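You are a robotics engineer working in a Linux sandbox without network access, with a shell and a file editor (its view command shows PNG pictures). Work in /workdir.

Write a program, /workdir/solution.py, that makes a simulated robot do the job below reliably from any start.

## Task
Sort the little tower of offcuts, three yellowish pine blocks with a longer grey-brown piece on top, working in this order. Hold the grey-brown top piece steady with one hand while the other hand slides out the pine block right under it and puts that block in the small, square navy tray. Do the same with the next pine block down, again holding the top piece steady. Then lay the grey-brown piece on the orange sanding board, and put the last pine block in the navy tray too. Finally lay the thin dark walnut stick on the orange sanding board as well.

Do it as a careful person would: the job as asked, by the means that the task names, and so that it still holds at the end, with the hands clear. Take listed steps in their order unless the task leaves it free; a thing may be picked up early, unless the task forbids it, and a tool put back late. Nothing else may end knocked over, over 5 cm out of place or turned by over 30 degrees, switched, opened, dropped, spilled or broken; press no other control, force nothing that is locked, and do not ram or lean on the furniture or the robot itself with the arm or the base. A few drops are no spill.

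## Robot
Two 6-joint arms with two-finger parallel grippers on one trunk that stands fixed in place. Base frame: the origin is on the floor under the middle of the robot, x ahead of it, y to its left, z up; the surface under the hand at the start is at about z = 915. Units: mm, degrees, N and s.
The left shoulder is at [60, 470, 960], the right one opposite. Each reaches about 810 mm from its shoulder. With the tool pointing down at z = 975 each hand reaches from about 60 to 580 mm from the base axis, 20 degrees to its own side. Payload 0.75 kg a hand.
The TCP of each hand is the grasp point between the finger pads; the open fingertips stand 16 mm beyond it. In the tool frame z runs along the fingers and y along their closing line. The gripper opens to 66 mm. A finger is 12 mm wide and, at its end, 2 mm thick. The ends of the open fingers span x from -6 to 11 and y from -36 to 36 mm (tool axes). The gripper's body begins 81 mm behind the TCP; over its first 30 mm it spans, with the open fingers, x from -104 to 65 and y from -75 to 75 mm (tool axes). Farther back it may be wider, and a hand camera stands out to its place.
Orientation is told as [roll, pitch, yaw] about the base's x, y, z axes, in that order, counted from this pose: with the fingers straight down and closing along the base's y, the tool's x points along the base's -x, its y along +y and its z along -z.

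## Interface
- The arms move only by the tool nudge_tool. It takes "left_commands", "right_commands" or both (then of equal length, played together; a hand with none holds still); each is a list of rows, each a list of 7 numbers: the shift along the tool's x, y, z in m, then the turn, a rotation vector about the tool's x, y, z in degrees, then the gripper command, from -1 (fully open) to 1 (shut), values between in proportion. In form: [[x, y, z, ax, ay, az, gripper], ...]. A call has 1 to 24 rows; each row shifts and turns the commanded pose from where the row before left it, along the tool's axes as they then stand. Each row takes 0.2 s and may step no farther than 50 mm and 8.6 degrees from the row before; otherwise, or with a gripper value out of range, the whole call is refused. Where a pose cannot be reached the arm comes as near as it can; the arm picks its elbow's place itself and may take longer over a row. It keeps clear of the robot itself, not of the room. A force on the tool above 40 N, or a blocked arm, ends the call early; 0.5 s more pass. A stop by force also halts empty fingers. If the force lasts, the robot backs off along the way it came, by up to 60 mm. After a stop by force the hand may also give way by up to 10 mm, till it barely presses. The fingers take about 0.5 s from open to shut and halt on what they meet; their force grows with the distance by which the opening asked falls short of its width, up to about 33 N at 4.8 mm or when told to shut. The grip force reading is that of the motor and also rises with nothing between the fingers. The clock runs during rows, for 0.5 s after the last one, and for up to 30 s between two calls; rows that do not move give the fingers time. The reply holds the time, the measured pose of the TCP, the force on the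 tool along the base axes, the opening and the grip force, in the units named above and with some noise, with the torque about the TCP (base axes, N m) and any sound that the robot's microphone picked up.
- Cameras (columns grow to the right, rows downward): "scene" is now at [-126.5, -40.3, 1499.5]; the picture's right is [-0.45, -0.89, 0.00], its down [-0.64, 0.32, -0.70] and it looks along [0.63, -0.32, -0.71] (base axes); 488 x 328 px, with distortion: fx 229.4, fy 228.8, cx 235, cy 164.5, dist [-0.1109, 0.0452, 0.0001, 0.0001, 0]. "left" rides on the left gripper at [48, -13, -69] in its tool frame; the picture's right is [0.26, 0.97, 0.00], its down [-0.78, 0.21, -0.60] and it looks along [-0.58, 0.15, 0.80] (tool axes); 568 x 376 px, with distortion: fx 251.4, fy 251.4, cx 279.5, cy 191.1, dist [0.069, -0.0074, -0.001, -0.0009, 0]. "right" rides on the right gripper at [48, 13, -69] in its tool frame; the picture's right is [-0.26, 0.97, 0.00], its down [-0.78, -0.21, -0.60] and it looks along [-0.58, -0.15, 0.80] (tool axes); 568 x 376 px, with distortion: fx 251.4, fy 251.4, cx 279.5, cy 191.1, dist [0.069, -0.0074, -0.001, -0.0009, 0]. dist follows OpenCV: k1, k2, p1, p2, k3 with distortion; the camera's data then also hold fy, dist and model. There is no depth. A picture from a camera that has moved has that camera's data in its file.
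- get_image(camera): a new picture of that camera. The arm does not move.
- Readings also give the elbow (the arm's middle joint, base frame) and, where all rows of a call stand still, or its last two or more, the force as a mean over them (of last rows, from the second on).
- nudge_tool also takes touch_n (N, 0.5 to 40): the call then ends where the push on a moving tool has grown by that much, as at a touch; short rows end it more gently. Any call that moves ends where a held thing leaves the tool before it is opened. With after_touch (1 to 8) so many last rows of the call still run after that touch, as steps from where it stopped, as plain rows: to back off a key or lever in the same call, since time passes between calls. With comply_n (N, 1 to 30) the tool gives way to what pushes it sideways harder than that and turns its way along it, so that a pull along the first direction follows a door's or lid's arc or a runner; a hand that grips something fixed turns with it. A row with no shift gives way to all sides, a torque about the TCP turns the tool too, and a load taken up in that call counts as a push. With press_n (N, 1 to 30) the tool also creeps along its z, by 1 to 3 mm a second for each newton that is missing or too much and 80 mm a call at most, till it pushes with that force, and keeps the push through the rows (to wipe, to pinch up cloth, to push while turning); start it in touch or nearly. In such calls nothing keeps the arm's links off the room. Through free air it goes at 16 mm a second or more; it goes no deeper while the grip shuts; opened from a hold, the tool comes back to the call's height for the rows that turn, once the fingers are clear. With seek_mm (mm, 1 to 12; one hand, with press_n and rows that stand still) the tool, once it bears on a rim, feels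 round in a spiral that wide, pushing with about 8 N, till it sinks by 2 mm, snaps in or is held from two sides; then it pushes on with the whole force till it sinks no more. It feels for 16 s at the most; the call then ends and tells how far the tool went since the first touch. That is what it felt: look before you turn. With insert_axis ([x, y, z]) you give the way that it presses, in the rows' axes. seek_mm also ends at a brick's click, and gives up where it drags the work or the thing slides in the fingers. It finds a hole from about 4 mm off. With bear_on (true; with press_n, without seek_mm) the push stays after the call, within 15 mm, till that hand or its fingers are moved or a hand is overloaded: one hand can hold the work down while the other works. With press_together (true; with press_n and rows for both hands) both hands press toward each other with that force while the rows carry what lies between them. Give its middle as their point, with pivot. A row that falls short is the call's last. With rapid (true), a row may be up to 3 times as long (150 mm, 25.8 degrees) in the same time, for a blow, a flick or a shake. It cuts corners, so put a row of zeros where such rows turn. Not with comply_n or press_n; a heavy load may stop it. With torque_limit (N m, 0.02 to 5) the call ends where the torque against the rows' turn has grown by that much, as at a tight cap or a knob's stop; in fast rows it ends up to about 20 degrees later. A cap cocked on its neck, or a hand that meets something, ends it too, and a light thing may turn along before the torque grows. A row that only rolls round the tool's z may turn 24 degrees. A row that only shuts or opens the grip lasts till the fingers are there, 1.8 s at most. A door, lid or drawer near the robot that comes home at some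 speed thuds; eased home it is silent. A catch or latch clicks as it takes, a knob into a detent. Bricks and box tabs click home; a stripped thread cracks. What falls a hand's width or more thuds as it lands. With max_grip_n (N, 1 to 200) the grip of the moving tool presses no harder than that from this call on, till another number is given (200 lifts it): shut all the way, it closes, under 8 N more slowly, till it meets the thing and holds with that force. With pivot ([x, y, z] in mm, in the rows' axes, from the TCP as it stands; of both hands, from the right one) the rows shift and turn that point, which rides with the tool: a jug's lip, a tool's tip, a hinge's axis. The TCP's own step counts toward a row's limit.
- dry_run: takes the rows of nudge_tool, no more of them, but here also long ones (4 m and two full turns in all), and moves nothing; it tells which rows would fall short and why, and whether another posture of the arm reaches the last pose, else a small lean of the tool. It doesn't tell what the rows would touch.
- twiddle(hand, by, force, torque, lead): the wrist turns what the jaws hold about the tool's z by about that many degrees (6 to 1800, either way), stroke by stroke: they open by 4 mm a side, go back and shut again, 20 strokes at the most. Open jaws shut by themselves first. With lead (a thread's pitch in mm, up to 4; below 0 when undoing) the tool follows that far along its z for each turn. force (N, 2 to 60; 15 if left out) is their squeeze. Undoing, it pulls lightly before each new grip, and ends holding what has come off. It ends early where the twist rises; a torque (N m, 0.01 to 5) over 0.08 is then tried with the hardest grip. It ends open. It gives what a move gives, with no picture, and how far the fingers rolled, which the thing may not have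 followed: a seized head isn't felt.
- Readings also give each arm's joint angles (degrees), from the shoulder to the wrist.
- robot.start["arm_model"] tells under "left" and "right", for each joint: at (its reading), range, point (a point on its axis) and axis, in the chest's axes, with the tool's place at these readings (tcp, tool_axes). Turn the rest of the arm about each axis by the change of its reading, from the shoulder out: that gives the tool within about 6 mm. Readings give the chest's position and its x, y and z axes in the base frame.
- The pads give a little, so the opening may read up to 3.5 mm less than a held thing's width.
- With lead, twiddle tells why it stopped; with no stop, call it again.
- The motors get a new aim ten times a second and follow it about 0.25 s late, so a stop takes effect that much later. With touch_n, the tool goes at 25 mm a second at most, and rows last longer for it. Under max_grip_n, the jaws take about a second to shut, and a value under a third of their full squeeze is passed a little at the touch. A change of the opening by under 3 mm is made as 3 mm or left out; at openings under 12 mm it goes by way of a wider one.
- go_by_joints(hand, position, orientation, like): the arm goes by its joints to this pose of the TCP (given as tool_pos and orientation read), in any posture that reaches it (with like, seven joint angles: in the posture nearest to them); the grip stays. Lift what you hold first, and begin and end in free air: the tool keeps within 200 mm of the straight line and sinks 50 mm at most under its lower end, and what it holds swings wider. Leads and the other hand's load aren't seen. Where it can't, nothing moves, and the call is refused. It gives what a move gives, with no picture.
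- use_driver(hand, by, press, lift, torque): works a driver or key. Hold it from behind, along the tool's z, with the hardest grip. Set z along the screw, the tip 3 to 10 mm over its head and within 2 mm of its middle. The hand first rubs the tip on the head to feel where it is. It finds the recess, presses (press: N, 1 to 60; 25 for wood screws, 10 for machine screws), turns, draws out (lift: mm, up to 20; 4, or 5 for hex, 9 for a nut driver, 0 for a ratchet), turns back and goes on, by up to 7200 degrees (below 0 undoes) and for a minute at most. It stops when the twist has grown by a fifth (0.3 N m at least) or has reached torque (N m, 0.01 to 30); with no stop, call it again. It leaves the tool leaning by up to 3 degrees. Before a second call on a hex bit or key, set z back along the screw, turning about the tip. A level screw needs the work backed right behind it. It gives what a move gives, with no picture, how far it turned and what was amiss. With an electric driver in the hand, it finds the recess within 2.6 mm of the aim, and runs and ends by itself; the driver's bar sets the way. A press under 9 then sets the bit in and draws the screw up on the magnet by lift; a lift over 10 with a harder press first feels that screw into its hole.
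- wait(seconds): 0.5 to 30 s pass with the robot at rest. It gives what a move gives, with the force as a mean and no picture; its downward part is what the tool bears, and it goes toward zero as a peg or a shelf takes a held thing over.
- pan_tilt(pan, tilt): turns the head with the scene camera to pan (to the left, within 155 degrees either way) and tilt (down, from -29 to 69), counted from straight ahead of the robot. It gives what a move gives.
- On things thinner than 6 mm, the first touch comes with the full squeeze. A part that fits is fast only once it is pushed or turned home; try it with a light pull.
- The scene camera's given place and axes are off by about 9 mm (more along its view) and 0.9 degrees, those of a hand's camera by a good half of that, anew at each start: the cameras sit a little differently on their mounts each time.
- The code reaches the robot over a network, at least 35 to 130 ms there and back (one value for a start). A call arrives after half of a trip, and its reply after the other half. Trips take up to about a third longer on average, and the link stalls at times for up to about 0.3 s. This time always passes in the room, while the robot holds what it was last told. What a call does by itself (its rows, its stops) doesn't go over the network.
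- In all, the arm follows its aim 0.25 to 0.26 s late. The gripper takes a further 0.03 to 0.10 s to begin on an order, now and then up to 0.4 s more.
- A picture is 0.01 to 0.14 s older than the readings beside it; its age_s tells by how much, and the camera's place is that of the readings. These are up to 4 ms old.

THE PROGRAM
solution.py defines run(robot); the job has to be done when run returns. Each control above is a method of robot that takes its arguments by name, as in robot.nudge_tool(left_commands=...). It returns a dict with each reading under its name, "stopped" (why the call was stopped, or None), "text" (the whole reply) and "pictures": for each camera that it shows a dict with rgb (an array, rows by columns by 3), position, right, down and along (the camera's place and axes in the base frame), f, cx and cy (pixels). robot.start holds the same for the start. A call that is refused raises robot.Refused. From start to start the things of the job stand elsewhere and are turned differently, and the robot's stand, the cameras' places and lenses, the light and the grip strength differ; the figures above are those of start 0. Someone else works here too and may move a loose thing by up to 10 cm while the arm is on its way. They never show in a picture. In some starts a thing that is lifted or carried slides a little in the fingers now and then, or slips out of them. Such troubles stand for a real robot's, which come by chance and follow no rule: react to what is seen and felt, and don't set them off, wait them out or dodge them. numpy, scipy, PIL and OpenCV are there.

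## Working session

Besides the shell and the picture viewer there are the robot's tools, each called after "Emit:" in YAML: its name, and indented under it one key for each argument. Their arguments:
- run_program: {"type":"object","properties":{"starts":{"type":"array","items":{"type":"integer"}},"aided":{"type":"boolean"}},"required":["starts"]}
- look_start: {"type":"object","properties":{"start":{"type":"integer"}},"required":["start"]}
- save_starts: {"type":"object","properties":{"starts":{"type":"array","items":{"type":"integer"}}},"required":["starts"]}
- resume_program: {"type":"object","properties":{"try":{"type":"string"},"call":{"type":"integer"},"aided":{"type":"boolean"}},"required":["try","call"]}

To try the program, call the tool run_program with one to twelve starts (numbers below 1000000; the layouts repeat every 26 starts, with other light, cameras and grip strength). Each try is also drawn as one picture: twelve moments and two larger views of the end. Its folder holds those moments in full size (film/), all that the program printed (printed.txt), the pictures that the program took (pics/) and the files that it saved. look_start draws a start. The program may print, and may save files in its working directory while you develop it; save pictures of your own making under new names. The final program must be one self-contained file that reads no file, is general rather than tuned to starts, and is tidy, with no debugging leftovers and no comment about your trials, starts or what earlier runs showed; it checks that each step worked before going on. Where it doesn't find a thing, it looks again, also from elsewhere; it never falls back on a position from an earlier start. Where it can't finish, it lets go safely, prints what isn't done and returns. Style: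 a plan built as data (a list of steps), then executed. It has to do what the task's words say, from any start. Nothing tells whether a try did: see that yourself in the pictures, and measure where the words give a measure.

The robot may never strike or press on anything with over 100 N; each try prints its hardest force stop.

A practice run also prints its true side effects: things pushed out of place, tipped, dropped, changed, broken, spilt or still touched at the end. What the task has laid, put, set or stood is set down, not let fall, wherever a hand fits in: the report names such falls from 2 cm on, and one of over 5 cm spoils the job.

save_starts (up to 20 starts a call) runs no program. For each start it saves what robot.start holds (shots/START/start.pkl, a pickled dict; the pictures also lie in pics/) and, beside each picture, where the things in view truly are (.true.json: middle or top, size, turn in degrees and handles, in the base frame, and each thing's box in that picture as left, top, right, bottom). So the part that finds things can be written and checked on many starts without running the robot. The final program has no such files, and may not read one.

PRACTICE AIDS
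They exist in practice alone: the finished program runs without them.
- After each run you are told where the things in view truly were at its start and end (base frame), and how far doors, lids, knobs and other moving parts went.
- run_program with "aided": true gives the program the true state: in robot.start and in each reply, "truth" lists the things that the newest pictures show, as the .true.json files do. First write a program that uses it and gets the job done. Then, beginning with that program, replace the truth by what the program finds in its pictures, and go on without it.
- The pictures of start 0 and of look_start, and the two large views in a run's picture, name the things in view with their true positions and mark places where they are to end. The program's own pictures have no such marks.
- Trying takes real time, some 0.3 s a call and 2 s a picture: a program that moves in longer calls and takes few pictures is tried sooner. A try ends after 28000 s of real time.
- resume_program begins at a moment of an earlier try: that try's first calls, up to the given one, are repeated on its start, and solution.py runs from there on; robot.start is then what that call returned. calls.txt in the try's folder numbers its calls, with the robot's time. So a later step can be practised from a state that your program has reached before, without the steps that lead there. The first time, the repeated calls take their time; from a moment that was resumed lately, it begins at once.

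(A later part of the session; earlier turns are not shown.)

```bash
cd /workdir/dev; cat p6_*.py p7_*.py
```

```text
# ------------------------------------------------------------ what lies where

WORK_MIDDLE, WORK_RADIUS = np.array([480.0, -80.0, BENCH]), 430
HEAD_POSES = [(-8, 45), (-28, 42), (12, 42), (-8, 35)]
GOOD_FIT = 0.58


def doubt_of(*spreads):
    return np.diag(np.square(np.concatenate(spreads, dtype=float)))


class World:
    """The hands, the head and the things of the job, kept up to date from the pictures by a Kalman filter.

    Its `doubt` covers the flaws of each viewer, and the pose of each thing that lies on the bench.
    """

    def __init__(self, robot):
        self.link = Link(robot)
        self.left, self.right, self.head = Hand(self.link, "left"), Hand(self.link, "right"), Head(self.link)
        self.viewers = [self.left, self.right, self.head]
        self.top = Thing("top pine block", "pine", (100, 30, 18))
        self.middle = Thing("middle pine block", "pine", (85, 30, 15))
        self.bottom = Thing("bottom pine block", "pine", (85, 30, 12))
        self.grey = Thing("grey-brown piece", "grey", (130, 40, 12))
        self.stick = Thing("walnut stick", "walnut", (110, 12, 10), end_colour="sawn walnut")
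        self.board = Thing("sanding board", "orange", (215, 160, 18))
        self.tray = Thing("navy tray", "navy", (137, 127, 55), TrayShape())
        self.things = [self.bottom, self.middle, self.top, self.grey, self.tray, self.board, self.stick]
        self.lost = []
        height = self.bottom.size[2] / 2
        for thing in (self.middle, self.top, self.grey):
            thing.host, thing.rest = self.bottom, pose((0, 0, height + thing.size[2] / 2))
            height += thing.size[2]
        self.doubt = doubt_of(*[viewer.SPREAD for viewer in self.viewers], np.zeros(6 * len(self.things)))
        ends = np.cumsum([len(viewer.SPREAD) for viewer in self.viewers] + [6] * len(self.things))
        self.slots = dict(zip(self.viewers + self.things, np.split(np.arange(len(self.doubt)), ends)))

    def other(self, hand):
        return self.right if hand is self.left else self.left

    def pile(self, thing):
        """A thing and all that stand together with it, from the lowest up."""
        base = thing.host or thing
        return [base] + sorted((t for t in self.things if t.host is base), key=lambda t: t.rest[2, 3])

    def placed(self, but=()):
        return {t: t.pose for t in self.things if t not in but and (t.host or t).rest is not None}

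    def level_under(self, thing, place):
        """The height at which a thing would come to lie if it were let down at this place."""
        under = [t for t in self.placed([thing]) if not t.holder and t.covers(place)]
        tops = [t.place[2] + TrayShape.FLOOR if t is self.tray else t.top for t in under]
        return max([BENCH] + [top for top in tops if top < place[2] + 3]) + thing.size[2] / 2

    def overlaps(self, thing, T):
        """Whether a thing at T would be where another piece is known to be."""
        points = apply(T, np.outer(np.linspace(-0.4, 0.4, 9), thing.size * [1, 0, 0]))
        return any(t.shape.clearance(apply(inverse(at), points)).min() < -1
                   for t, at in self.placed([self.tray, *self.pile(thing)]).items() if not t.holder)

    def loosen(self, who, keep, spread):
        """Lets the last six entries of someone's doubt fade to the share `keep`, and adds new doubt to them."""
        slots = self.slots[who][-6:]
        self.doubt[slots] *= keep
        self.doubt[:, slots] *= keep
        self.doubt[slots, slots] += np.square(spread)

    def view(self, viewer, near):
        """A new picture. The passing flaws have faded with the change of posture since the last one."""
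        change = np.inf if viewer.last_posture is None else np.abs(viewer.posture - viewer.last_posture).max()
        keep, viewer.last_posture = 0.9 * np.exp(-change / 30), viewer.posture
        viewer.flaws[-6:] *= keep
        self.loosen(viewer, keep, viewer.SPREAD[-6:] * np.sqrt(1 - keep ** 2))
        view = viewer.view().balance(near, [(t.shape, T) for t, T in self.placed().items()], viewer.tints)
        if viewer.held:
            self.look_at_held(viewer, view)
        return view

    def bearing(self, viewer, base):
        """How the entries of the doubt bear on a fit's change of camera and thing."""
        H = np.zeros((12, len(self.doubt)))
        H[:6, self.slots[viewer]] = viewer.sensitivity()
        H[np.arange(6, 12), self.slots[base]] = 1
        return H

    def fit_doubt(self, viewer, base, loose, afresh=False):
        """The doubt for a fit. With `afresh`, nothing that was known of the thing's pose counts."""
        H = self.bearing(viewer, base)
        doubt = doubt_of(np.zeros(6), base.spread(9, 5), *loose.values())
        known = 6 if afresh else 12
        doubt[:known, :known] = H[:known] @ self.doubt @ H[:known].T
        return doubt

    def new_fit(self, viewer, view, base, loose, at):
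        """A fit that starts with the base at the pose `at`. The contents of tray and board are left out."""
        poses = {t: at if t is base else at @ t.rest for t in self.pile(base)}
        group = {t: T for t, T in poses.items() if t is base or (base is self.bottom and t not in loose)}
        groups = [group] + [{t: poses.get(t, t.pose)} for t in loose]
        return Fit(view, viewer.here[:3, 3], groups, {**self.placed([viewer.held, base]), **poses})

    def seek(self, viewer, view, base, loose, near, radius):
        """Fits for the likely places of a base within `radius` of `near`."""
        yaw = -90 if base.rest is None else yaw_of(base.pose)
        level = near[2] if base.fallen else BENCH + base.size[2] / 2
        layout = self.new_fit(viewer, view, base, loose, flat_pose(0, 0, level, 0)).groups[0]
        places = search(view, layout, self.placed([viewer.held, *self.pile(base)]), near, radius)
        places = [flat_pose(*at[:2, 3], level, yaw + wrap(yaw_of(at) - yaw, 180)) for at in places]
        doubt = self.fit_doubt(viewer, base, loose, afresh=True)
        places = [at for at in places if not self.overlaps(base, at)][:4]
        return [self.new_fit(viewer, view, base, loose, at).run(doubt) for at in places]

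    def absorb(self, viewer, fit, loose, afresh):
        """Takes in what a fit has shown."""
        base = next(iter(fit.groups[0]))
        if afresh:
            self.loosen(base, 0, base.spread(60, 20))
            if not fit.polish(self.fit_doubt(viewer, base, loose)).overall:
                return
        H, true, poses = self.bearing(viewer, base), fit.camera_move @ viewer.here, fit.poses
        expected = H @ self.doubt @ H.T
        gain = self.doubt @ H.T @ np.linalg.pinv(expected, 1e-10, hermitian=True)
        self.doubt -= gain @ (expected - fit.doubt_left[:12, :12]) @ gain.T
        self.doubt = (self.doubt + self.doubt.T) / 2
        change = gain @ fit.change[:12]
        for other in self.viewers:
            other.flaws += change[self.slots[other]]
        for other in self.placed([base]):
            if not other.host and not other.holder:
                other.rest = other.rest @ as_pose(change[self.slots[other]])
        viewer.believe(true)
        base.put_at(poses[base])
        for thing in loose:
            if fit.quality[thing] > 0.5 and fit.shown[thing] > 15:
                if thing.holder:
                    thing.holder.take(thing, poses[thing])
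                else:
                    thing.put_at(poses[thing], thing.host)

    def survey(self, things, near=WORK_MIDDLE, radius=WORK_RADIUS):
        """Finds things with the scene camera, turning the head if need be; returns those that it misses."""
        missing = list(things)
        for pan, tilt in HEAD_POSES:
            if missing:
                self.head.turn_to(pan, tilt)
                view = self.view(self.head, WORK_MIDDLE)
            for thing in list(missing):
                fits = [fit for fit in self.seek(self.head, view, thing, {}, near, radius)
                        if fit.overall > GOOD_FIT and fit.merit > 0.3]
                if fits:
                    before = self.head.here
                    self.absorb(self.head, max(fits, key=lambda fit: fit.overall * fit.merit), {}, afresh=True)
                    view = view.displaced(self.head.here @ inverse(before))
                    missing.remove(thing)
        return missing

    def glimpse(self, hand, thing, loose=None, trust=0.15):
        """Corrects the hand's pose and the place of a thing's pile from a new picture; returns the fit or None.

        `loose` gives the spreads of those things that may have moved by themselves.
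        `trust` is how much better another place has to fit than the one where the pile is thought to be.
        """
        base, loose = thing.host or thing, loose or {}
        view = self.view(hand, base.place)
        self.loosen(base, 1, (0.2, 0.2, 0, 0, 0, 0.1))
        expected = self.new_fit(hand, view, base, loose, base.pose).run(self.fit_doubt(hand, base, loose))
        fits = [expected]
        if expected.overall < 0.75 or expected.standing < 0.7 or not trust:
            fits += self.seek(hand, view, base, loose, base.place, 150)
            doubt = self.fit_doubt(hand, base, loose, afresh=True)
            fits += [self.new_fit(hand, view, base, loose, base.pose @ flat_pose(0, 0, 0, yaw)).run(doubt)
                     for yaw in ((0, 90) if base is self.tray else (0,))]
        fits = [fit for fit in fits if fit.overall > GOOD_FIT
                and not (base.fallen and self.overlaps(base, fit.poses[base]))]
        if not fits:
            return None
        best = max(fits, key=lambda fit: fit.standing + (trust + 0.02) * (fit is expected)
                   - trust * gap(fit.poses[base], base.pose)[1] / 150)
        self.absorb(hand, best, loose, afresh=best is not expected)
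        return best

    def look(self, hand, thing, loose=None, trust=0.15):
        fit = self.glimpse(hand, thing, loose, trust)
        if not fit:
            self.lost.append(thing.host or thing)
            raise Trouble(f"the {hand.side} camera does not show the {thing.name} where it should be")
        return fit

    def look_at_held(self, hand, view):
        """Sees how the held thing lies in the fingers now."""
        held, fingers = hand.held, view.blockers[:-1]
        view.blockers, fits = fingers, []
        for spread in ((2, 0.7, 1.5, 1, 2, 1), (6, 0.7, 4, 1, 6, 1), (12, 0.7, 7, 1, 14, 1)):
            fits.append(Fit(view, held.place, [{held: held.pose}], {}).run(doubt_of(np.zeros(6), spread)))
            if fits[-1].overall > 0.85:
                break
        best = max(fits, key=lambda fit: fit.standing + 0.1 * (fit is fits[0]))
        if best.overall > 0.68:
            held.rest = inverse(hand.here) @ best.poses[held]
        view.blockers = fingers + [(held.shape, held.pose)]

    def clearance(self, hand, T, opening, skip=()):
        """How near the hand at T would come to anything; the fingertips may go down to the bench."""
        fingers, body = (apply(T, points) for points in hand_skin(hand.side, round(opening)))
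        least = body[:, 2].min() - BENCH
        for thing in self.things:
            if thing not in skip and np.linalg.norm(thing.place - T[:3, 3]) < 300:
                back = inverse(thing.pose)
                reaching_in = thing is self.tray and thing.shape.within(apply(back, T[:3, 3])) > 0
                room = thing.shape.room if reaching_in else thing.shape.clearance
                least = min(least, room(apply(back, fingers)).min(), thing.shape.clearance(apply(back, body)).min())
        other = self.other(hand)
        if np.linalg.norm(other.here[:3, 3] - T[:3, 3]) < 350:
            both = apply(inverse(other.here), np.vstack([fingers[::3], body]))
            least = min(least, min(shape.clearance(both).min() for shape, _ in other.solids()) - 10)
        return least

# ------------------------------------------------- choosing grips and places

AMPLE = 8.0
RELEASE_GAP = 9


def best_of(options, worth):
    """Of (cost, option) pairs, the best figure of worth less cost, and its option. Worth ends at AMPLE."""
    best = (-np.inf, None)
    for cost, option in sorted(options, key=lambda pair: pair[0]):
        if AMPLE - cost <= best[0]:
            break
        best = max(best, (min(worth(option), AMPLE) - cost, option), key=lambda pair: pair[0])
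    return best


def grip_pose(thing, turned, dip, along, low):
    """A hand's pose in a thing's frame, the fingertips `along` past its middle and `low` above its underside."""
    axes = tool_axes(0, dip)
    return flat_pose(0, 0, 0, turned) @ pose([along, 0, low - thing.size[2] / 2] - axes @ TIP_LOW, axes)


class Planner(World):
    """Chooses poses by their worth: roughly the millimetres that they have to spare."""

    def worth(self, hand, T, opening, skip, rise):
        """The worth of a hand's pose that is reached from `rise` above it; a stretched arm is less steady."""
        ease = 0.8 * hand.spare(hand.reading(T)) - 3
        if ease < 0:
            return 10 * ease
        strain = (0.03 * max(0, hand.stretch(backed(T, 0, rise)) - STRETCHED)
                  + 0.5 * max(0, hand.stretch(T) - FULL_STRETCH + 8))
        return min(AMPLE, ease, self.clearance(hand, T, opening, skip)) - strain

    def spots(self, hand, thing, host):
        """Where a thing could rest on a host, as (cost, (pose with x along the hand's heading, drop))."""
        on_it = [t for t in self.pile(host)[1:] if t is not thing]
        reach = host.place - hand.shoulder
        straight = np.degrees(np.arctan2(reach[1], reach[0]))
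        if host is self.tray:
            floor = max([host.place[2] + TrayShape.FLOOR] + [t.top for t in on_it])
            middle, lane, price = (on_it[-1] if on_it else host).place, 0, 0.12
            choices = itertools.product(range(-66, 67, 6), (-6, -3, 0, 3, 6), (-5, 0, 5), (0, 5, 10))
        else:
            floor = host.place[2] + host.size[2] / 2
            middle, lane, price = host.place, -35 if on_it else 28, 0.04
            choices = itertools.product(range(-60, 61, 15), range(-45, 16, 15), range(-56, 57, 14), (0,))
        for swing, forward, side, drop in choices:
            at = flat_pose(*middle[:2], floor + thing.size[2] / 2, straight + swing) @ pose((forward, side, 0))
            yield 0.015 * abs(swing) + price * np.hypot(forward, side - lane) + 0.45 * drop, (at, drop)

    def margin(self, thing, T, host):
        """How well a thing at T would lie within its host's bounds, and apart from what else is there."""
        corners = apply(inverse(host.pose) @ T, thing.shape.points)
        if host is self.tray:
            return host.shape.within(corners).min() + 2
        apart = [t.shape.clearance(apply(inverse(t.pose) @ T, thing.shape.skin(15))).min() - 10
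                 for t in self.pile(host)[1:] if t is not thing]
        return min([(host.size[:2] / 2 - np.abs(corners[:, :2])).min() - 10] + apart)

    def choose_spot(self, hand, thing, grip, host, good_enough=-np.inf):
        """The best place for a thing held by `grip`: its worth, the hand's pose at rest there, and the drop."""
        facing = flat_pose(0, 0, 0, 0 if ahead(grip)[0] > 0 else 180)
        skip = [thing] + ([host] if host is self.board else self.pile(host)[1:])
        known = [good_enough]

        def worth(option):
            cost, at, drop = option
            at = shifted(at @ facing, (0, 0, drop))
            figure = self.margin(thing, at, host)
            if figure - cost > known[0]:
                figure = min(figure, self.worth(hand, at @ grip, thing.size[1] + RELEASE_GAP, skip, host.size[2]))
                known[0] = max(known[0], min(figure, AMPLE) - cost)
            return figure

        options = [(cost, (cost, *spot)) for cost, spot in self.spots(hand, thing, host) if AMPLE - cost > good_enough]
        figure, option = best_of(options, worth)
        return (figure, option[1] @ facing @ grip, option[2]) if option else (figure, None, None)

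    def choose_grip(self, hand, thing, host, dips, alongs, low):
        """The grip and opening that serve best both to pick a thing up and to put it on its host."""
        def pick_worth(grip):
            openings = [(0.06 * (FULL_OPENING - w), w) for w in (FULL_OPENING, thing.size[1] + 22, thing.size[1] + 13)]
            return best_of(openings, lambda w: self.worth(hand, thing.pose @ grip, w, self.pile(thing), 40))

        options, best = [], (-np.inf, None)
        for dip, along, turned in itertools.product(dips, alongs, (0, 180)):
            grip = grip_pose(thing, turned, dip, along, low)
            swing = gap(hand.here, thing.pose @ grip)[1]
            options.append((0.05 * abs(dip - dips[0]) + 0.06 * abs(along - alongs[0]) + 0.012 * max(0, swing - 60), grip))
        for cost, grip in sorted(options, key=lambda pair: pair[0]):
            figure = pick_worth(grip)[0]
            if figure - cost > best[0]:
                figure = min(figure, self.choose_spot(hand, thing, grip, host, best[0] + cost)[0])
                best = max(best, (figure - cost, grip), key=lambda pair: pair[0])
        if best[0] < -15:
            raise Trouble(f"no grip takes the {thing.name} to the {host.name}")
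        return best[1], pick_worth(best[1])[1]

    def end_grip(self, block, dips, eagerness, lowest):
        """The left hand's grip on the end of a block in the tower that best misses what is above and below.

        Returns it with the room that it has. `eagerness` is what each millimetre farther in is worth,
        and `lowest` is the least height of the fingertips above the block's underside.
        """
        profile = np.vstack([np.linspace(a, b, 30) for a, b in ((KNEE, TIP_LOW), (TIP_LOW, TIP_HIGH),
                                                                (TIP_HIGH, ROOT_HIGH))]) * [1, 0, 1]
        shifts = np.mgrid[-6:40:0.7, 0:1, lowest:12:0.7].reshape(3, -1).T
        neighbours = [t for t in {self.grey, *self.pile(block)} if t is not block]
        options = []
        for dip in dips:
            grip = grip_pose(block, 0, dip, -block.size[0] / 2, 0)
            points = apply(grip, profile) + shifts[:, None]
            rooms = [-block.shape.clearance(points).min(axis=1), np.full(len(shifts), 5.0)]
            rooms += [t.shape.clearance(apply(inverse(t.pose) @ block.pose, points)).min(axis=1) for t in neighbours]
            camera = apply(block.pose @ grip @ MOUNTS["left"], CAMERA_CASE.points)[:, 2].min()
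            room = np.min(rooms + [camera + shifts[:, 2] - BENCH - 3], axis=0)
            best = np.argmax(room + eagerness * shifts[:, 0])
            options.append((room[best], shifted(grip, shifts[best])))
        room, grip = max(options, key=lambda pair: pair[0])
        return grip, room
```

```bash
cd /workdir/dev; cat p8_*.py; cat p9_*.py; cat debug.py
```

```text
# -------------------------------------------------------------------- skills

LOOKOUTS = {side: [pose((x, y * sign, 1070), tool_axes(-20 * sign, 90)) for x, y in ((420, 200), (470, 120), (370, 280))]
            for side, sign in (("left", 1), ("right", -1))}
NIP_OPENING, NIP_DIPS, NIP_PULL = 46, (25, 28, 31), 32
ADRIFT = (2.5, 2.5, 2, 1, 1.5, 2)
SLID = (4, 2.5, 0, 0, 0, 4)


class Job(Planner):
    """The skills that the plan is made of. Each ends with a check, and raises Trouble if that fails."""

    def grips(self, thing):
        """The dips, places along it and fingertip height from which a thing's grip is chosen."""
        if thing is self.grey:
            return (50, 45, 55, 40), (-30,), 1
        if thing is self.stick:
            return (60, 65, 55, 70, 50, 75, 45, 80), (0,), 2
        return (60, 65, 55, 70, 50, 45), (0, 10, 20), 3

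    def hover(self, hand, thing, aim, offset, loose=None):
        """Goes to an offset from the pose that `aim` chooses, and looks; again if the thing lay elsewhere."""
        for _ in range(4):
            before = thing.pose
            hand.travel(backed(aim(), *offset))
            self.look(hand, thing, loose)
            distance, angle = gap(before, thing.pose)
            if distance < 20 and angle < 12:
                return
        raise Trouble(f"the {thing.name} does not stay put")

    def close_in(self, hand, thing, grip, offsets, within, loose=None):
        """Brings the hand to a grip by way of some offsets, looking at each, until it is seen to be there."""
        for offset in offsets + [(0, 0)] * 4:
            before = thing.pose
            hand.arrive(backed(thing.pose @ grip, *offset), 2.0 if any(offset) else 0.7 * within)
            self.look(hand, thing, loose)
            if gap(before, thing.pose)[0] > 12:
                raise Trouble(f"the {thing.name} has moved")
            distance, angle = gap(hand.here, thing.pose @ grip)
            if not any(offset) and distance < within and angle < 2.0:
                return
        if distance > 2 * within:
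            raise Trouble(f"the {hand.side} hand does not get to the {thing.name}")

    def clasp(self, hand, thing):
        hand.fingers(0)
        if not -4.5 < hand.width - thing.size[1] < 2.5:
            raise Trouble(f"the {hand.side} hand closed to {hand.width} mm, which is not the {thing.name}")
        hand.take(thing, thing.pose)

    def release(self, hand, host, underside):
        """Opens the fingers a little from a thing that now lies flat at the given height."""
        thing = hand.held
        thing.put_at(flat_pose(*thing.place[:2], underside + thing.size[2] / 2, yaw_of(thing.pose)), host)
        hand.held = None
        self.loosen(thing, 0, (3, 3, 3))
        if host is self.tray:
            self.loosen(host, 1, (2, 2, 1))
        hand.fingers(thing.size[1] + RELEASE_GAP)

    def carry(self, hand, T, step=4.0):
        """Moves the held thing straight to the pose T."""
        hand.move(T @ inverse(hand.in_hand), step, free=False)

    def pick(self, hand, thing, host):
        def choose():
            return self.choose_grip(hand, thing, host, *self.grips(thing))

        hand.fingers(FULL_OPENING)
        self.hover(hand, thing, lambda: thing.pose @ choose()[0], (45, 65))
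        grip, opening = choose()
        hand.fingers(opening)
        self.close_in(hand, thing, grip, [(15, 25)], 1.6)
        self.clasp(hand, thing)

    def lay(self, hand, host):
        thing = hand.held

        def choose():
            worth, goal, drop = self.choose_spot(hand, thing, inverse(hand.in_hand), host)
            if worth < -15:
                raise Trouble(f"the {thing.name} does not fit on the {host.name} as it is held")
            return goal, drop

        rise = max(t.corners[:, 2].max() for t in self.pile(host)) - BENCH
        over = (0, rise + 15)
        self.hover(hand, host, lambda: choose()[0], (90, rise + 40, 80 if hand is self.left else -45))
        goal, drop = choose()
        spot = inverse(host.pose) @ goal @ hand.in_hand
        hand.arrive(backed(goal, *over), 2, 3)
        before = host.pose
        self.look(hand, host)
        if gap(before, host.pose)[0] > 12:
            raise Trouble(f"the {host.name} has moved")
        goal = host.pose @ spot @ inverse(hand.in_hand)
        hand.arrive(backed(goal, *over), 1.5, 4)
        hand.arrive(backed(goal, 0, drop + 10), 2, 3)
        hand.touch_down(goal, 5 - 1.2 * drop)
        self.release(hand, host, (host.pose @ spot)[2, 3] - thing.size[2] / 2)
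        hand.move(backed(hand.here, *over), 8)
        hand.fingers(FULL_OPENING)
        hand.arrive(backed(hand.here, 40, 30), 4)
        fit = self.look(hand, host, {thing: (5, 5, 2, 3, 3, 5)})
        if fit.quality[thing] < 0.4:
            raise Trouble(f"the {thing.name} is not seen on the {host.name}")

    # The steps of the plan.

    def get_ready(self):
        for hand in (self.left, self.right):
            hand.calibrate(LOOKOUTS[hand.side])
            hand.travel(PARKED[hand.side])
        self.survey([self.bottom, self.tray, self.board, self.stick])

    def make_room(self):
        hand = self.left
        for thing, back in ((self.bottom, 110), (self.tray, 90)):
            def lookout():
                way = thing.place - hand.shoulder
                return pose([*thing.place[:2], BENCH + 120], tool_axes(np.degrees(np.arctan2(way[1], way[0])), 55))
            self.hover(hand, thing, lookout, (back, 0))
        hand.travel(PARKED["left"])

    def steady(self, thing):
        hand = self.right
        if hand.held is not thing:
            self.pick(hand, thing, self.board)
            self.hold = thing.pose @ pose((7, 0, 5), turn("y", 2.5))
            self.carry(hand, shifted(thing.pose, (0, 0, 4)), 2)
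        for _ in range(3):
            hand.arrive(self.hold @ inverse(hand.in_hand))
            self.look(hand, self.bottom)
            if gap(thing.pose, self.hold)[0] < 1.5:
                break

    def slide_out(self, block):
        hand, loose = self.left, {self.grey: ADRIFT}
        underside = block.corners[:, 2].min()

        def nip():
            return self.end_grip(block, NIP_DIPS, 0, -10)[0]

        def pulled(by):
            return flat_pose(*self.bottom.place[:2], underside + block.size[2] / 2, yaw_of(self.bottom.pose)) @ pose((-by, 0, 0))

        hand.fingers(NIP_OPENING)
        self.hover(hand, block, lambda: block.pose @ nip(), (55, 65), loose)
        self.close_in(hand, block, nip(), [(18, 18)], 1.2, loose)
        self.clasp(hand, block)
        self.carry(hand, shifted(block.pose, (0, 0, 2.5)), 2)
        self.carry(hand, shifted(pulled(NIP_PULL), (0, 0, 2.5)))
        self.carry(hand, pulled(NIP_PULL), 2)
        self.release(hand, self.bottom, underside)
        hand.fingers(NIP_OPENING + 4)
        loose[block] = SLID
        hand.move(backed(hand.here, 18, 14), 6)
        self.look(hand, block, loose)
        grip = self.end_grip(block, (50,), 0.12, 1)[0]
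        hand.move(backed(block.pose @ grip, 30, 25))
        self.close_in(hand, block, grip, [(14, 14)], 1.5, loose)
        self.clasp(hand, block)
        clear = 56 + block.size[0] / 2
        self.carry(hand, shifted(block.pose, (0, 0, 2.5)), 2)
        self.carry(hand, shifted(pulled(clear), (0, 0, 2.5)), 6)
        self.look(hand, self.bottom, {self.grey: ADRIFT})
        down = shifted(pulled(clear), (0, 0, BENCH - underside))
        hand.touch_down(down @ inverse(hand.in_hand), 5)
        self.release(hand, None, BENCH)
        hand.fingers(NIP_OPENING + 4)
        hand.move(backed(hand.here, 25, 40), 8)

    def put(self, hand, thing, host):
        if hand.held is not thing:
            self.pick(hand, thing, host)
        hand.move(backed(hand.here, 5, 15), 5, free=False)
        hand.move(backed(hand.here, 25, 35), 10)
        self.lay(hand, host)

    def park(self, hand):
        hand.travel(PARKED[hand.side])


# ---------------------------------------------------------------------- plan


def plan(job):
    """The steps in their order: what each is to achieve, its skill, and the skill's arguments."""
    left, right = job.left, job.right
    return [
        ("find the things", job.get_ready, ()),
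        ("make room beside the tower", job.make_room, ()),
        ("hold the grey-brown piece", job.steady, (job.grey,)),
        ("slide out the top pine block", job.slide_out, (job.top,)),
        ("put the top pine block in the tray", job.put, (left, job.top, job.tray)),
        ("keep hold of the grey-brown piece", job.steady, (job.grey,)),
        ("slide out the middle pine block", job.slide_out, (job.middle,)),
        ("put the middle pine block in the tray", job.put, (left, job.middle, job.tray)),
        ("take the left hand aside", job.park, (left,)),
        ("lay the grey-brown piece on the board", job.put, (right, job.grey, job.board)),
        ("take the right hand aside", job.park, (right,)),
        ("put the bottom pine block in the tray", job.put, (left, job.bottom, job.tray)),
        ("take the left hand away", job.park, (left,)),
        ("lay the walnut stick on the board", job.put, (right, job.stick, job.board)),
        ("take the right hand away", job.park, (right,)),
    ]


def run(robot):
    job = Job(robot)
    steps = plan(job)
    for number, (purpose, skill, arguments) in enumerate(steps):
        try:
            skill(*arguments)
        except Trouble as trouble:
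            print(f"Stopped, because {trouble}. Not done:", "; ".join(step[0] for step in steps[number:]))
            return
    print("The job is done.")


# ---- development only
import os as _os, pickle as _pk, time as _tm, traceback as _tb
np.set_printoptions(precision=1, suppress=True, linewidth=200)
_S = dict(f=None, job=None, calls=0, pics=0, truth=[], pic=None, rec=[], depth=0)
def _log(*a):
    if _S['f'] is None: _S['f'] = open('log.txt', 'w')
    j = _S['job']
    print('[%d %.0fs]' % (_S['calls'], j.link.readings['time'] if j else 0), *a, file=_S['f'], flush=True)
def _ps(T):
    a = ahead(T)
    return '%s h%.1f d%.1f r%.1f' % (T[:3, 3], np.degrees(np.arctan2(a[1], a[0])), np.degrees(np.arcsin(-T[2, 2])), np.degrees(np.arcsin(T[2, 1])))
_do = Link.do
def _do2(self, control, **k):
    why = _do(self, control, **k); _S['calls'] += 1
    if why: _log('STOP', control, why, '|', self.readings.get('text', '')[:0])
    for key in self.readings:
        if 'sound' in key or 'heard' in key: _log('SOUND', key, self.readings[key])
    side = k.get('hand') or ('left' if 'left_commands' in k else 'right' if 'right_commands' in k else None)
    if side:
        h = getattr(_S['job'], side)
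        if h.aim is not None: _S.setdefault('j', []).append(dict(call=_S['calls'], side=side, q=h.joints(h.read), aim=h.joints(h.aim), way=h.way.copy(), learned=h.learned.copy(), rows=len(k.get(side + '_commands', [])), held=bool(h.held), both={s: self.readings[s + '_joint angles'] for s in ('left', 'right')}))
        if _S.get('g') is None: _S['g'] = open('moves.txt', 'w')
        print(_S['calls'], self.readings['time'], side, control, len(k.get(side + '_commands', [])), _ps(h.here), 'aim-read', None if h.aim is None else h.aim[:3, 3] - h.read[:3, 3], 'w', h.width, 'F', self.readings[side + '_contact_force'], file=_S['g'], flush=True)
    return why
Link.do = _do2
def _pic2(self, camera):
    r = self.robot.get_image(camera=camera); _S['calls'] += 1; _S['pics'] += 1
    _S['truth'] = r.get('truth', []); _S['pic'] = r['pictures'][camera]
    return r['pictures'][camera]
Link.picture = _pic2
def _true(th):
    name = {'grey': 'grey offcut', 'pine': 'pine offcut', 'orange': 'orange sanding board', 'walnut': 'short walnut trim', 'navy': 'small navy tray'}[th.colour]
    for t in _S['truth']:
        if t['name'] == name and 'centre' in t and (th.colour != 'pine' or sorted(np.round(t['size'])) == sorted(th.size)):
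            p = np.array(t.get('centre', t.get('top')), float)
            return p, t.get('yaw', np.nan)
def _errs(things):
    out = []
    for th in things:
        t = _true(th)
        if t is not None and (th.host or th).rest is not None:
            out.append('%s%s y%.1f' % (th.name[:3], th.place - t[0], wrap(yaw_of(th.pose) - t[1], 180)))
    return ' '.join(out)
def _draw(fit, text):
    v = fit.view
    im = (255 * (v.rgb.clip(0, 255) / 255.) ** 0.7).astype('uint8')[:, :, ::-1].copy()
    im = cv2.resize(im, None, fx=1.5, fy=1.5, interpolation=cv2.INTER_CUBIC)
    try:
        sk, pr = fit.sketch(5)
        if len(sk.points):
            px = pr(fit.change[None])[0]; off, st = v.edges(px, sk.normals, 2)
            for p, g in zip(px, (np.abs(off) < 1.3) & (st > .4)):
                cv2.circle(im, (int((p[0] + .5) * 1.5), int((p[1] + .5) * 1.5)), 1, (0, 255, 0) if g else (0, 0, 255), -1)
    except Exception as e: text += ' ERR'
    cv2.putText(im, '%d %s %.2f' % (_S['calls'], text, fit.overall), (4, 22), 0, 0.8, (0, 255, 255), 2)
    _S['n'] = _S.get('n', 0) + 1
    cv2.imwrite('fit_%03d_%03d.jpg' % (_S['calls'], _S['n']), im, [cv2.IMWRITE_JPEG_QUALITY, 88])
_run = Fit.run
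def _run2(self, *a, **k):
    _run(self, *a, **k); _S['fits'] = _S.get('fits', []) + [self]
    return self
Fit.run = _run2
def _state(j):
    return copy.deepcopy(dict(things={t.name: (t.rest, t.host and t.host.name, t.holder and t.holder.side, t.size) for t in j.things},
                hands={h.side: (h.mount, h.flaws, h.last_posture, h.held and h.held.name, h.tints) for h in (j.left, j.right)}, head=(j.head.flaws, j.head.posture, j.head.last_posture),
                readings={k: v for k, v in j.link.readings.items() if k.startswith(('left_', 'right_'))}, doubt=j.doubt))
_look = World.look
def _look2(self, hand, thing, loose=None, *a, **k):
    before, st, t0 = hand.here, _state(self), _tm.process_time(); _S['fits'] = []
    fit = None
    try:
        fit = _look(self, hand, thing, loose, *a, **k)
        return fit
    finally:
        _S['rec'].append(dict(call=_S['calls'], state=st, side=hand.side, thing=thing.name, loose={t.name: s for t, s in (loose or {}).items()}, pic={k: v for k, v in _S['pic'].items() if k != 'rgb'}, truth=_S['truth']))
        f = fit or (_S['fits'][-1] if _S['fits'] else None)
        if f:
            _log(' look', hand.side[0], thing.name, 'FAILED' if fit is None else '', 'n%d q%.2f s%.0f' % (len(_S['fits']), f.overall, f.surprise), ' '.join('%s%.2f/%d' % (t.name[:3], q, f.shown[t]) for t, q in f.quality.items()),
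                 'corr %.1f %.1f' % gap(before, hand.here), '| err', _errs(list(dict.fromkeys([next(iter(g)) for g in f.groups] + ([hand.held] if hand.held else [])))))
            _draw(f, hand.side[0] + ' ' + thing.name)
World.look = _look2
_lah = World.look_at_held
def _lah2(self, hand, view):
    before, held = hand.in_hand.copy(), hand.held; n = len(_S.get('fits', []))
    try: return _lah(self, hand, view)
    finally:
        if hand.held:
            d = inverse(before) @ hand.in_hand
            _log('   held', held.name, ['%.2f' % f.overall for f in _S['fits'][n:]], 'moved', d[:3, 3], rotvec(d[:3, :3]), 'w', hand.width)
World.look_at_held = _lah2
def _wrap(cls, name, after=None):
    old = getattr(cls, name)
    def new(self, *a, **k):
        words = [getattr(x, 'name', getattr(x, 'side', '')) for x in a]
        if after is None: _log('==', name, *words)
        try: r = old(self, *a, **k)
        except Trouble as e:
            if not getattr(e, 'told', 0): _log('TROUBLE in', name, *words, ':', e); e.told = 1
            raise
        if after: _log(' ', name, *words, after(self, r, *a))
        return r
    setattr(cls, name, new)
for _n in ('get_ready', 'make_room', 'steady', 'slide_out', 'put', 'pick', 'lay', 'park', 'recover', 'find', 'push_tray', 'check', 'give_up'):
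    if hasattr(Job, _n): _wrap(Job, _n)
_wrap(World, 'survey', lambda s, r, *a: _errs(s.things))
_wrap(Hand, 'calibrate', lambda s, r, *a: (s.side, s.mount[:3, 3] - MOUNTS[s.side][:3, 3]))
_wrap(Hand, 'touch_down', lambda s, r, goal, b: 'above goal %s beyond %.1f' % (s.here[:3, 3] - goal[:3, 3], b))
_wrap(Job, 'clasp', lambda s, r, h, t: 'w %.1f hand %s' % (h.width, _ps(h.here)))
_wrap(Job, 'close_in', lambda s, r, h, t, g, *a: 'off %s %s' % (h.here[:3, 3] - (t.pose @ g)[:3, 3], rotvec(h.here[:3, :3] @ (t.pose @ g)[:3, :3].T)))
_wrap(Planner, 'end_grip', lambda s, r, *a: 'room %.1f %s' % (r[1], _ps(r[0])))
_wrap(Planner, 'choose_grip', lambda s, r, h, t, *a: 'open %.0f %s' % (r[1], _ps(t.pose @ r[0])))
_cs = Planner.choose_spot
def _cs2(self, hand, thing, grip, host, good_enough=None):
    if good_enough is not None: return _cs(self, hand, thing, grip, host, good_enough)
    r = _cs(self, hand, thing, grip, host); _log('  spot worth %.1f' % r[0], None if r[1] is None else _ps(r[1]), 'drop', r[2]); return r
Planner.choose_spot = _cs2
_init = World.__init__
def _init2(self, robot):
    _init(self, robot); _S['job'] = self
World.__init__ = _init2
_main = run
def run(robot):
    try: _main(robot)
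    except Exception:
        _log(_tb.format_exc()); raise
    finally:
        _log('END pics', _S['pics']); _pk.dump(_S['rec'], open('rec.pkl', 'wb')); _pk.dump(_S.get('j'), open('joints.pkl', 'wb'))cat: 'p9_*.py': No such file or directory
```

```bash
cd /workdir; ls; cat build.sh; cat dev/ed.py; cat sh.py; cat dev/replay.py; cat dev/t_survey.py; cat dev/ld.py; ls runs; python3 -c "
import pickle,numpy as np
np.set_printoptions(precision=0,suppress=True)
L=pickle.load(open('dev/layouts.pkl','rb'))
print(type(L)); 
k=list(L)[0] if isinstance(L,dict) else 0
print(L[k])
"
```

```text
build.sh
dev
pics
runs
sh.py
shots
solution.py
start0
v
#!/bin/bash
cd /workdir; cat dev/p[0-9]*_*.py > solution.py
[ "$1" = final ] || cat dev/debug.py >> solution.py
python -c "import ast;ast.parse(open('/workdir/solution.py').read())" && wc -l solution.py
def sub(f,a,b):
    f='/workdir/dev/'+{'1':'p1_geom','2':'p2_arm','3':'p3_shapes','4':'p4_view','5':'p5_hand','6':'p6_world','7':'p7_plan','8':'p8_job','9':'p9_steps','d':'debug'}[str(f)]+'.py'
    s=open(f).read(); assert s.count(a)==1,(f,a,s.count(a)); open(f,'w').write(s.replace(a,b))
import sys,glob,cv2,numpy as np
sys.path.insert(0,'/workdir/dev');from sheet import sheet
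run=glob.glob('/workdir/runs/%s'%sys.argv[1]);assert len(run)==1,run
fs=[f for c in sys.argv[2:] for f in sorted(glob.glob(run[0]+'/fit_%03d_*.jpg'%int(c)))]
cols=1 if len(fs)==1 else 2 if len(fs)<=4 else 3
sheet([cv2.imread(f) for f in fs],cols,'/workdir/v/s.png',{1:1,2:0.8,3:0.6}[cols])
exec(open('/workdir/dev/ld.py').read())
import json
from PIL import Image
class Rb:
    start={s+k:v for s in('left','right') for k,v in(('_tool_pos',[0,0,0]),('_orientation',[0,0,0]),('_width',66))}
def recs(run):
    d=glob.glob('/workdir/runs/%s'%run); assert len(d)==1,d
    out=pickle.load(open(d[0]+'/rec.pkl','rb'))
    for r in out: r['dir']=d[0]
    return out
def rgb_of(d,call):
    calls=[int(l.split()[0]) for l in open(d+'/calls.txt') if 'get_image' in l]
    files=sorted((f for f in glob.glob(d+'/pics/*.png') if not os.path.basename(f).startswith('000')),key=lambda f:int(os.path.basename(f).split('_')[0]))
    assert len(calls)==len(files),(len(calls),len(files))
    return np.array(Image.open(files[max(i for i,c in enumerate(calls) if c<=call)]).convert('RGB'))
def restore(r):
    j=Job(Rb()); by={t.name:t for t in j.things}; st=r['state']
    st=copy.deepcopy(st); j.link.readings=dict(st['readings']); j.doubt=st['doubt']
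    for n,(rest,host,holder,size) in st['things'].items():
        t=by[n]; t.rest,t.host,t.holder=rest,by.get(host),holder and getattr(j,holder)
        if (size!=t.size).any(): t.size=size;t.shape=block(size)
    for s,(mount,flaws,at,held,*more) in st['hands'].items():
        h=getattr(j,s); h.tints=more[0] if more else []; h.mount,h.flaws,h.last_posture,h.held=mount,flaws,at,by.get(held)
    j.head.flaws,j.head.posture,j.head.last_posture=st['head']
    pic=dict(r['pic']); pic['rgb']=rgb_of(r['dir'],r['call'])
    j.link.picture=lambda cam:pic
    return j,getattr(j,r['side']),by[r['thing']],{by[n]:s for n,s in r['loose'].items()}
def rec(run,call): return [r for r in recs(run) if r['call']==call][0]
FULL=(0,0,568,376)
exec(open('/workdir/dev/ld.py').read())
import json,time
for s in range(int(sys.argv[1]),int(sys.argv[2])):
    S=pickle.load(open(f'/workdir/shots/{s}/start.pkl','rb'))
    class Rb: start=S
    j=Job(Rb()); j.link.picture=lambda c:S['pictures'][c]; j.head.turn_to=lambda *a:None; HEAD_POSES=[(0,0)]
    tr=json.load(open(glob.glob(f'/workdir/shots/{s}/**/*scene.true.json',recursive=True)[0]))
    tr=things_of(tr if isinstance(tr,list) else tr['things'])
    t0=time.process_time(); msg=''
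    try: j.survey([j.bottom,j.tray,j.board,j.stick])
    except Trouble as e: msg=str(e)
    o=[]
    for t in (j.bottom,j.tray,j.board,j.stick):
        c=[x for x in tr if x.colour==t.colour]
        if t.rest is None: o.append('%s --- %s'%(t.name[:3],'(seen)' if c else ''));continue
        if not c: o.append('%s ?%s'%(t.name[:3],t.place[:2]));continue
        e=np.linalg.norm((t.place-c[0].place)[:2]); a=wrap(yaw_of(t.pose)-yaw_of(c[0].pose)+(90 if t is j.board else 0),180)
        o.append('%s %3.0f %4.0f%s'%(t.name[:3],e,a,' !!' if e>30 or abs(a)>8 else ''))
    print(s,' | '.join(o),'%.0fs'%(time.process_time()-t0))
import sys,pickle,glob,os
sys.path.insert(0,'/workdir/dev')
from sheet import *
for f in sorted(glob.glob('/workdir/dev/p[0-9]*_*.py')): exec(compile(open(f).read(),f,'exec'))
np.set_printoptions(precision=1,suppress=True,linewidth=200)
def zoom(view,pts,good=None,k=3,box=None,text='',gamma=0.7):
    im=(255*(view.rgb/255.)**gamma).astype('uint8')
    if box is None:
        c=(pts.min(0)+pts.max(0))/2;box=(int(np.clip(c[0]-100,0,view.size[0]-200)),int(np.clip(c[1]-75,0,view.size[1]-150)),200,150)
    x0,y0,w,h=box
    im=cv2.resize(im[y0:y0+h,x0:x0+w],None,fx=k,fy=k,interpolation=cv2.INTER_CUBIC)
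    for i,p in enumerate(pts):
        c=(0,255,0) if good is None or good[i]>0.4 else (255,0,0)
        cv2.circle(im,(int((p[0]-x0+.5)*k),int((p[1]-y0+.5)*k)),1,c,-1)
    return lab(im,text)

def things_of(truth):
    out=[]
    for t in truth:
        c={'grey offcut':'grey','pine offcut':'pine','orange sanding board':'orange','short walnut trim':'walnut','small navy tray':'navy'}.get(t['name'])
        if c and 'size' in t:
            th=Thing(t['name'],c,t['size'] if c!='navy' else (130,120,55),shape=TrayShape() if c=='navy' else None); p=np.array(t.get('centre',t.get('top')),float); p[2]=np.mean(t.get('foot_top_z',(915,970))); th.rest=flat_pose(*p,t['yaw']); out.append(th)
    return out
def overlay(f,k=1.8,text='',box=None):
    sk,pr=f.sketch(3.5)
    if len(sk.points)<1: return zoom(f.view,np.array([[284,188]]),k=k,text=text+' none',box=box)
    px=pr(f.change[None])[0];off,st=f.view.edges(px,sk.normals,2)
    return zoom(f.view,px,(np.abs(off)<1.3)&(st>.4),k=k,text=text+' %.2f'%f.overall,box=box)
003_start22
004_start0
005_start1
006_start0
006_start13
006_start2
006_start7
007_start1
008_start7
008_start8
009_start7
009_start8
010_start0
011_start0
011_start1
012_start1
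012_start2
012_start7
012_start8
013_start2
014_start10
014_start11
014_start12
014_start13
014_start14
014_start15
014_start17
014_start3
014_start5
014_start9
<class 'dict'>
{'tower': array([[  0.,   1.,   0., 370.],
       [ -1.,   0.,  -0., -50.],
       [ -0.,   0.,   1., 966.],
       [  0.,   0.,   0.,   1.]]), 'tray': array([[ -0.,  -1.,   0., 551.],
       [  1.,  -0.,   0.,  24.],
       [  0.,   0.,   1., 942.],
       [  0.,   0.,   0.,   1.]]), 'board': array([[   1.,    0.,    0.,  550.],
       [  -0.,    1.,    0., -256.],
       [   0.,    0.,    1.,  924.],
       [   0.,    0.,    0.,    1.]]), 'stick': array([[   0.,   -1.,    0.,  282.],
       [   1.,    0.,    0., -185.],
       [   0.,    0.,    1.,  920.],
       [   0.,    0.,    0.,    1.]])}
```

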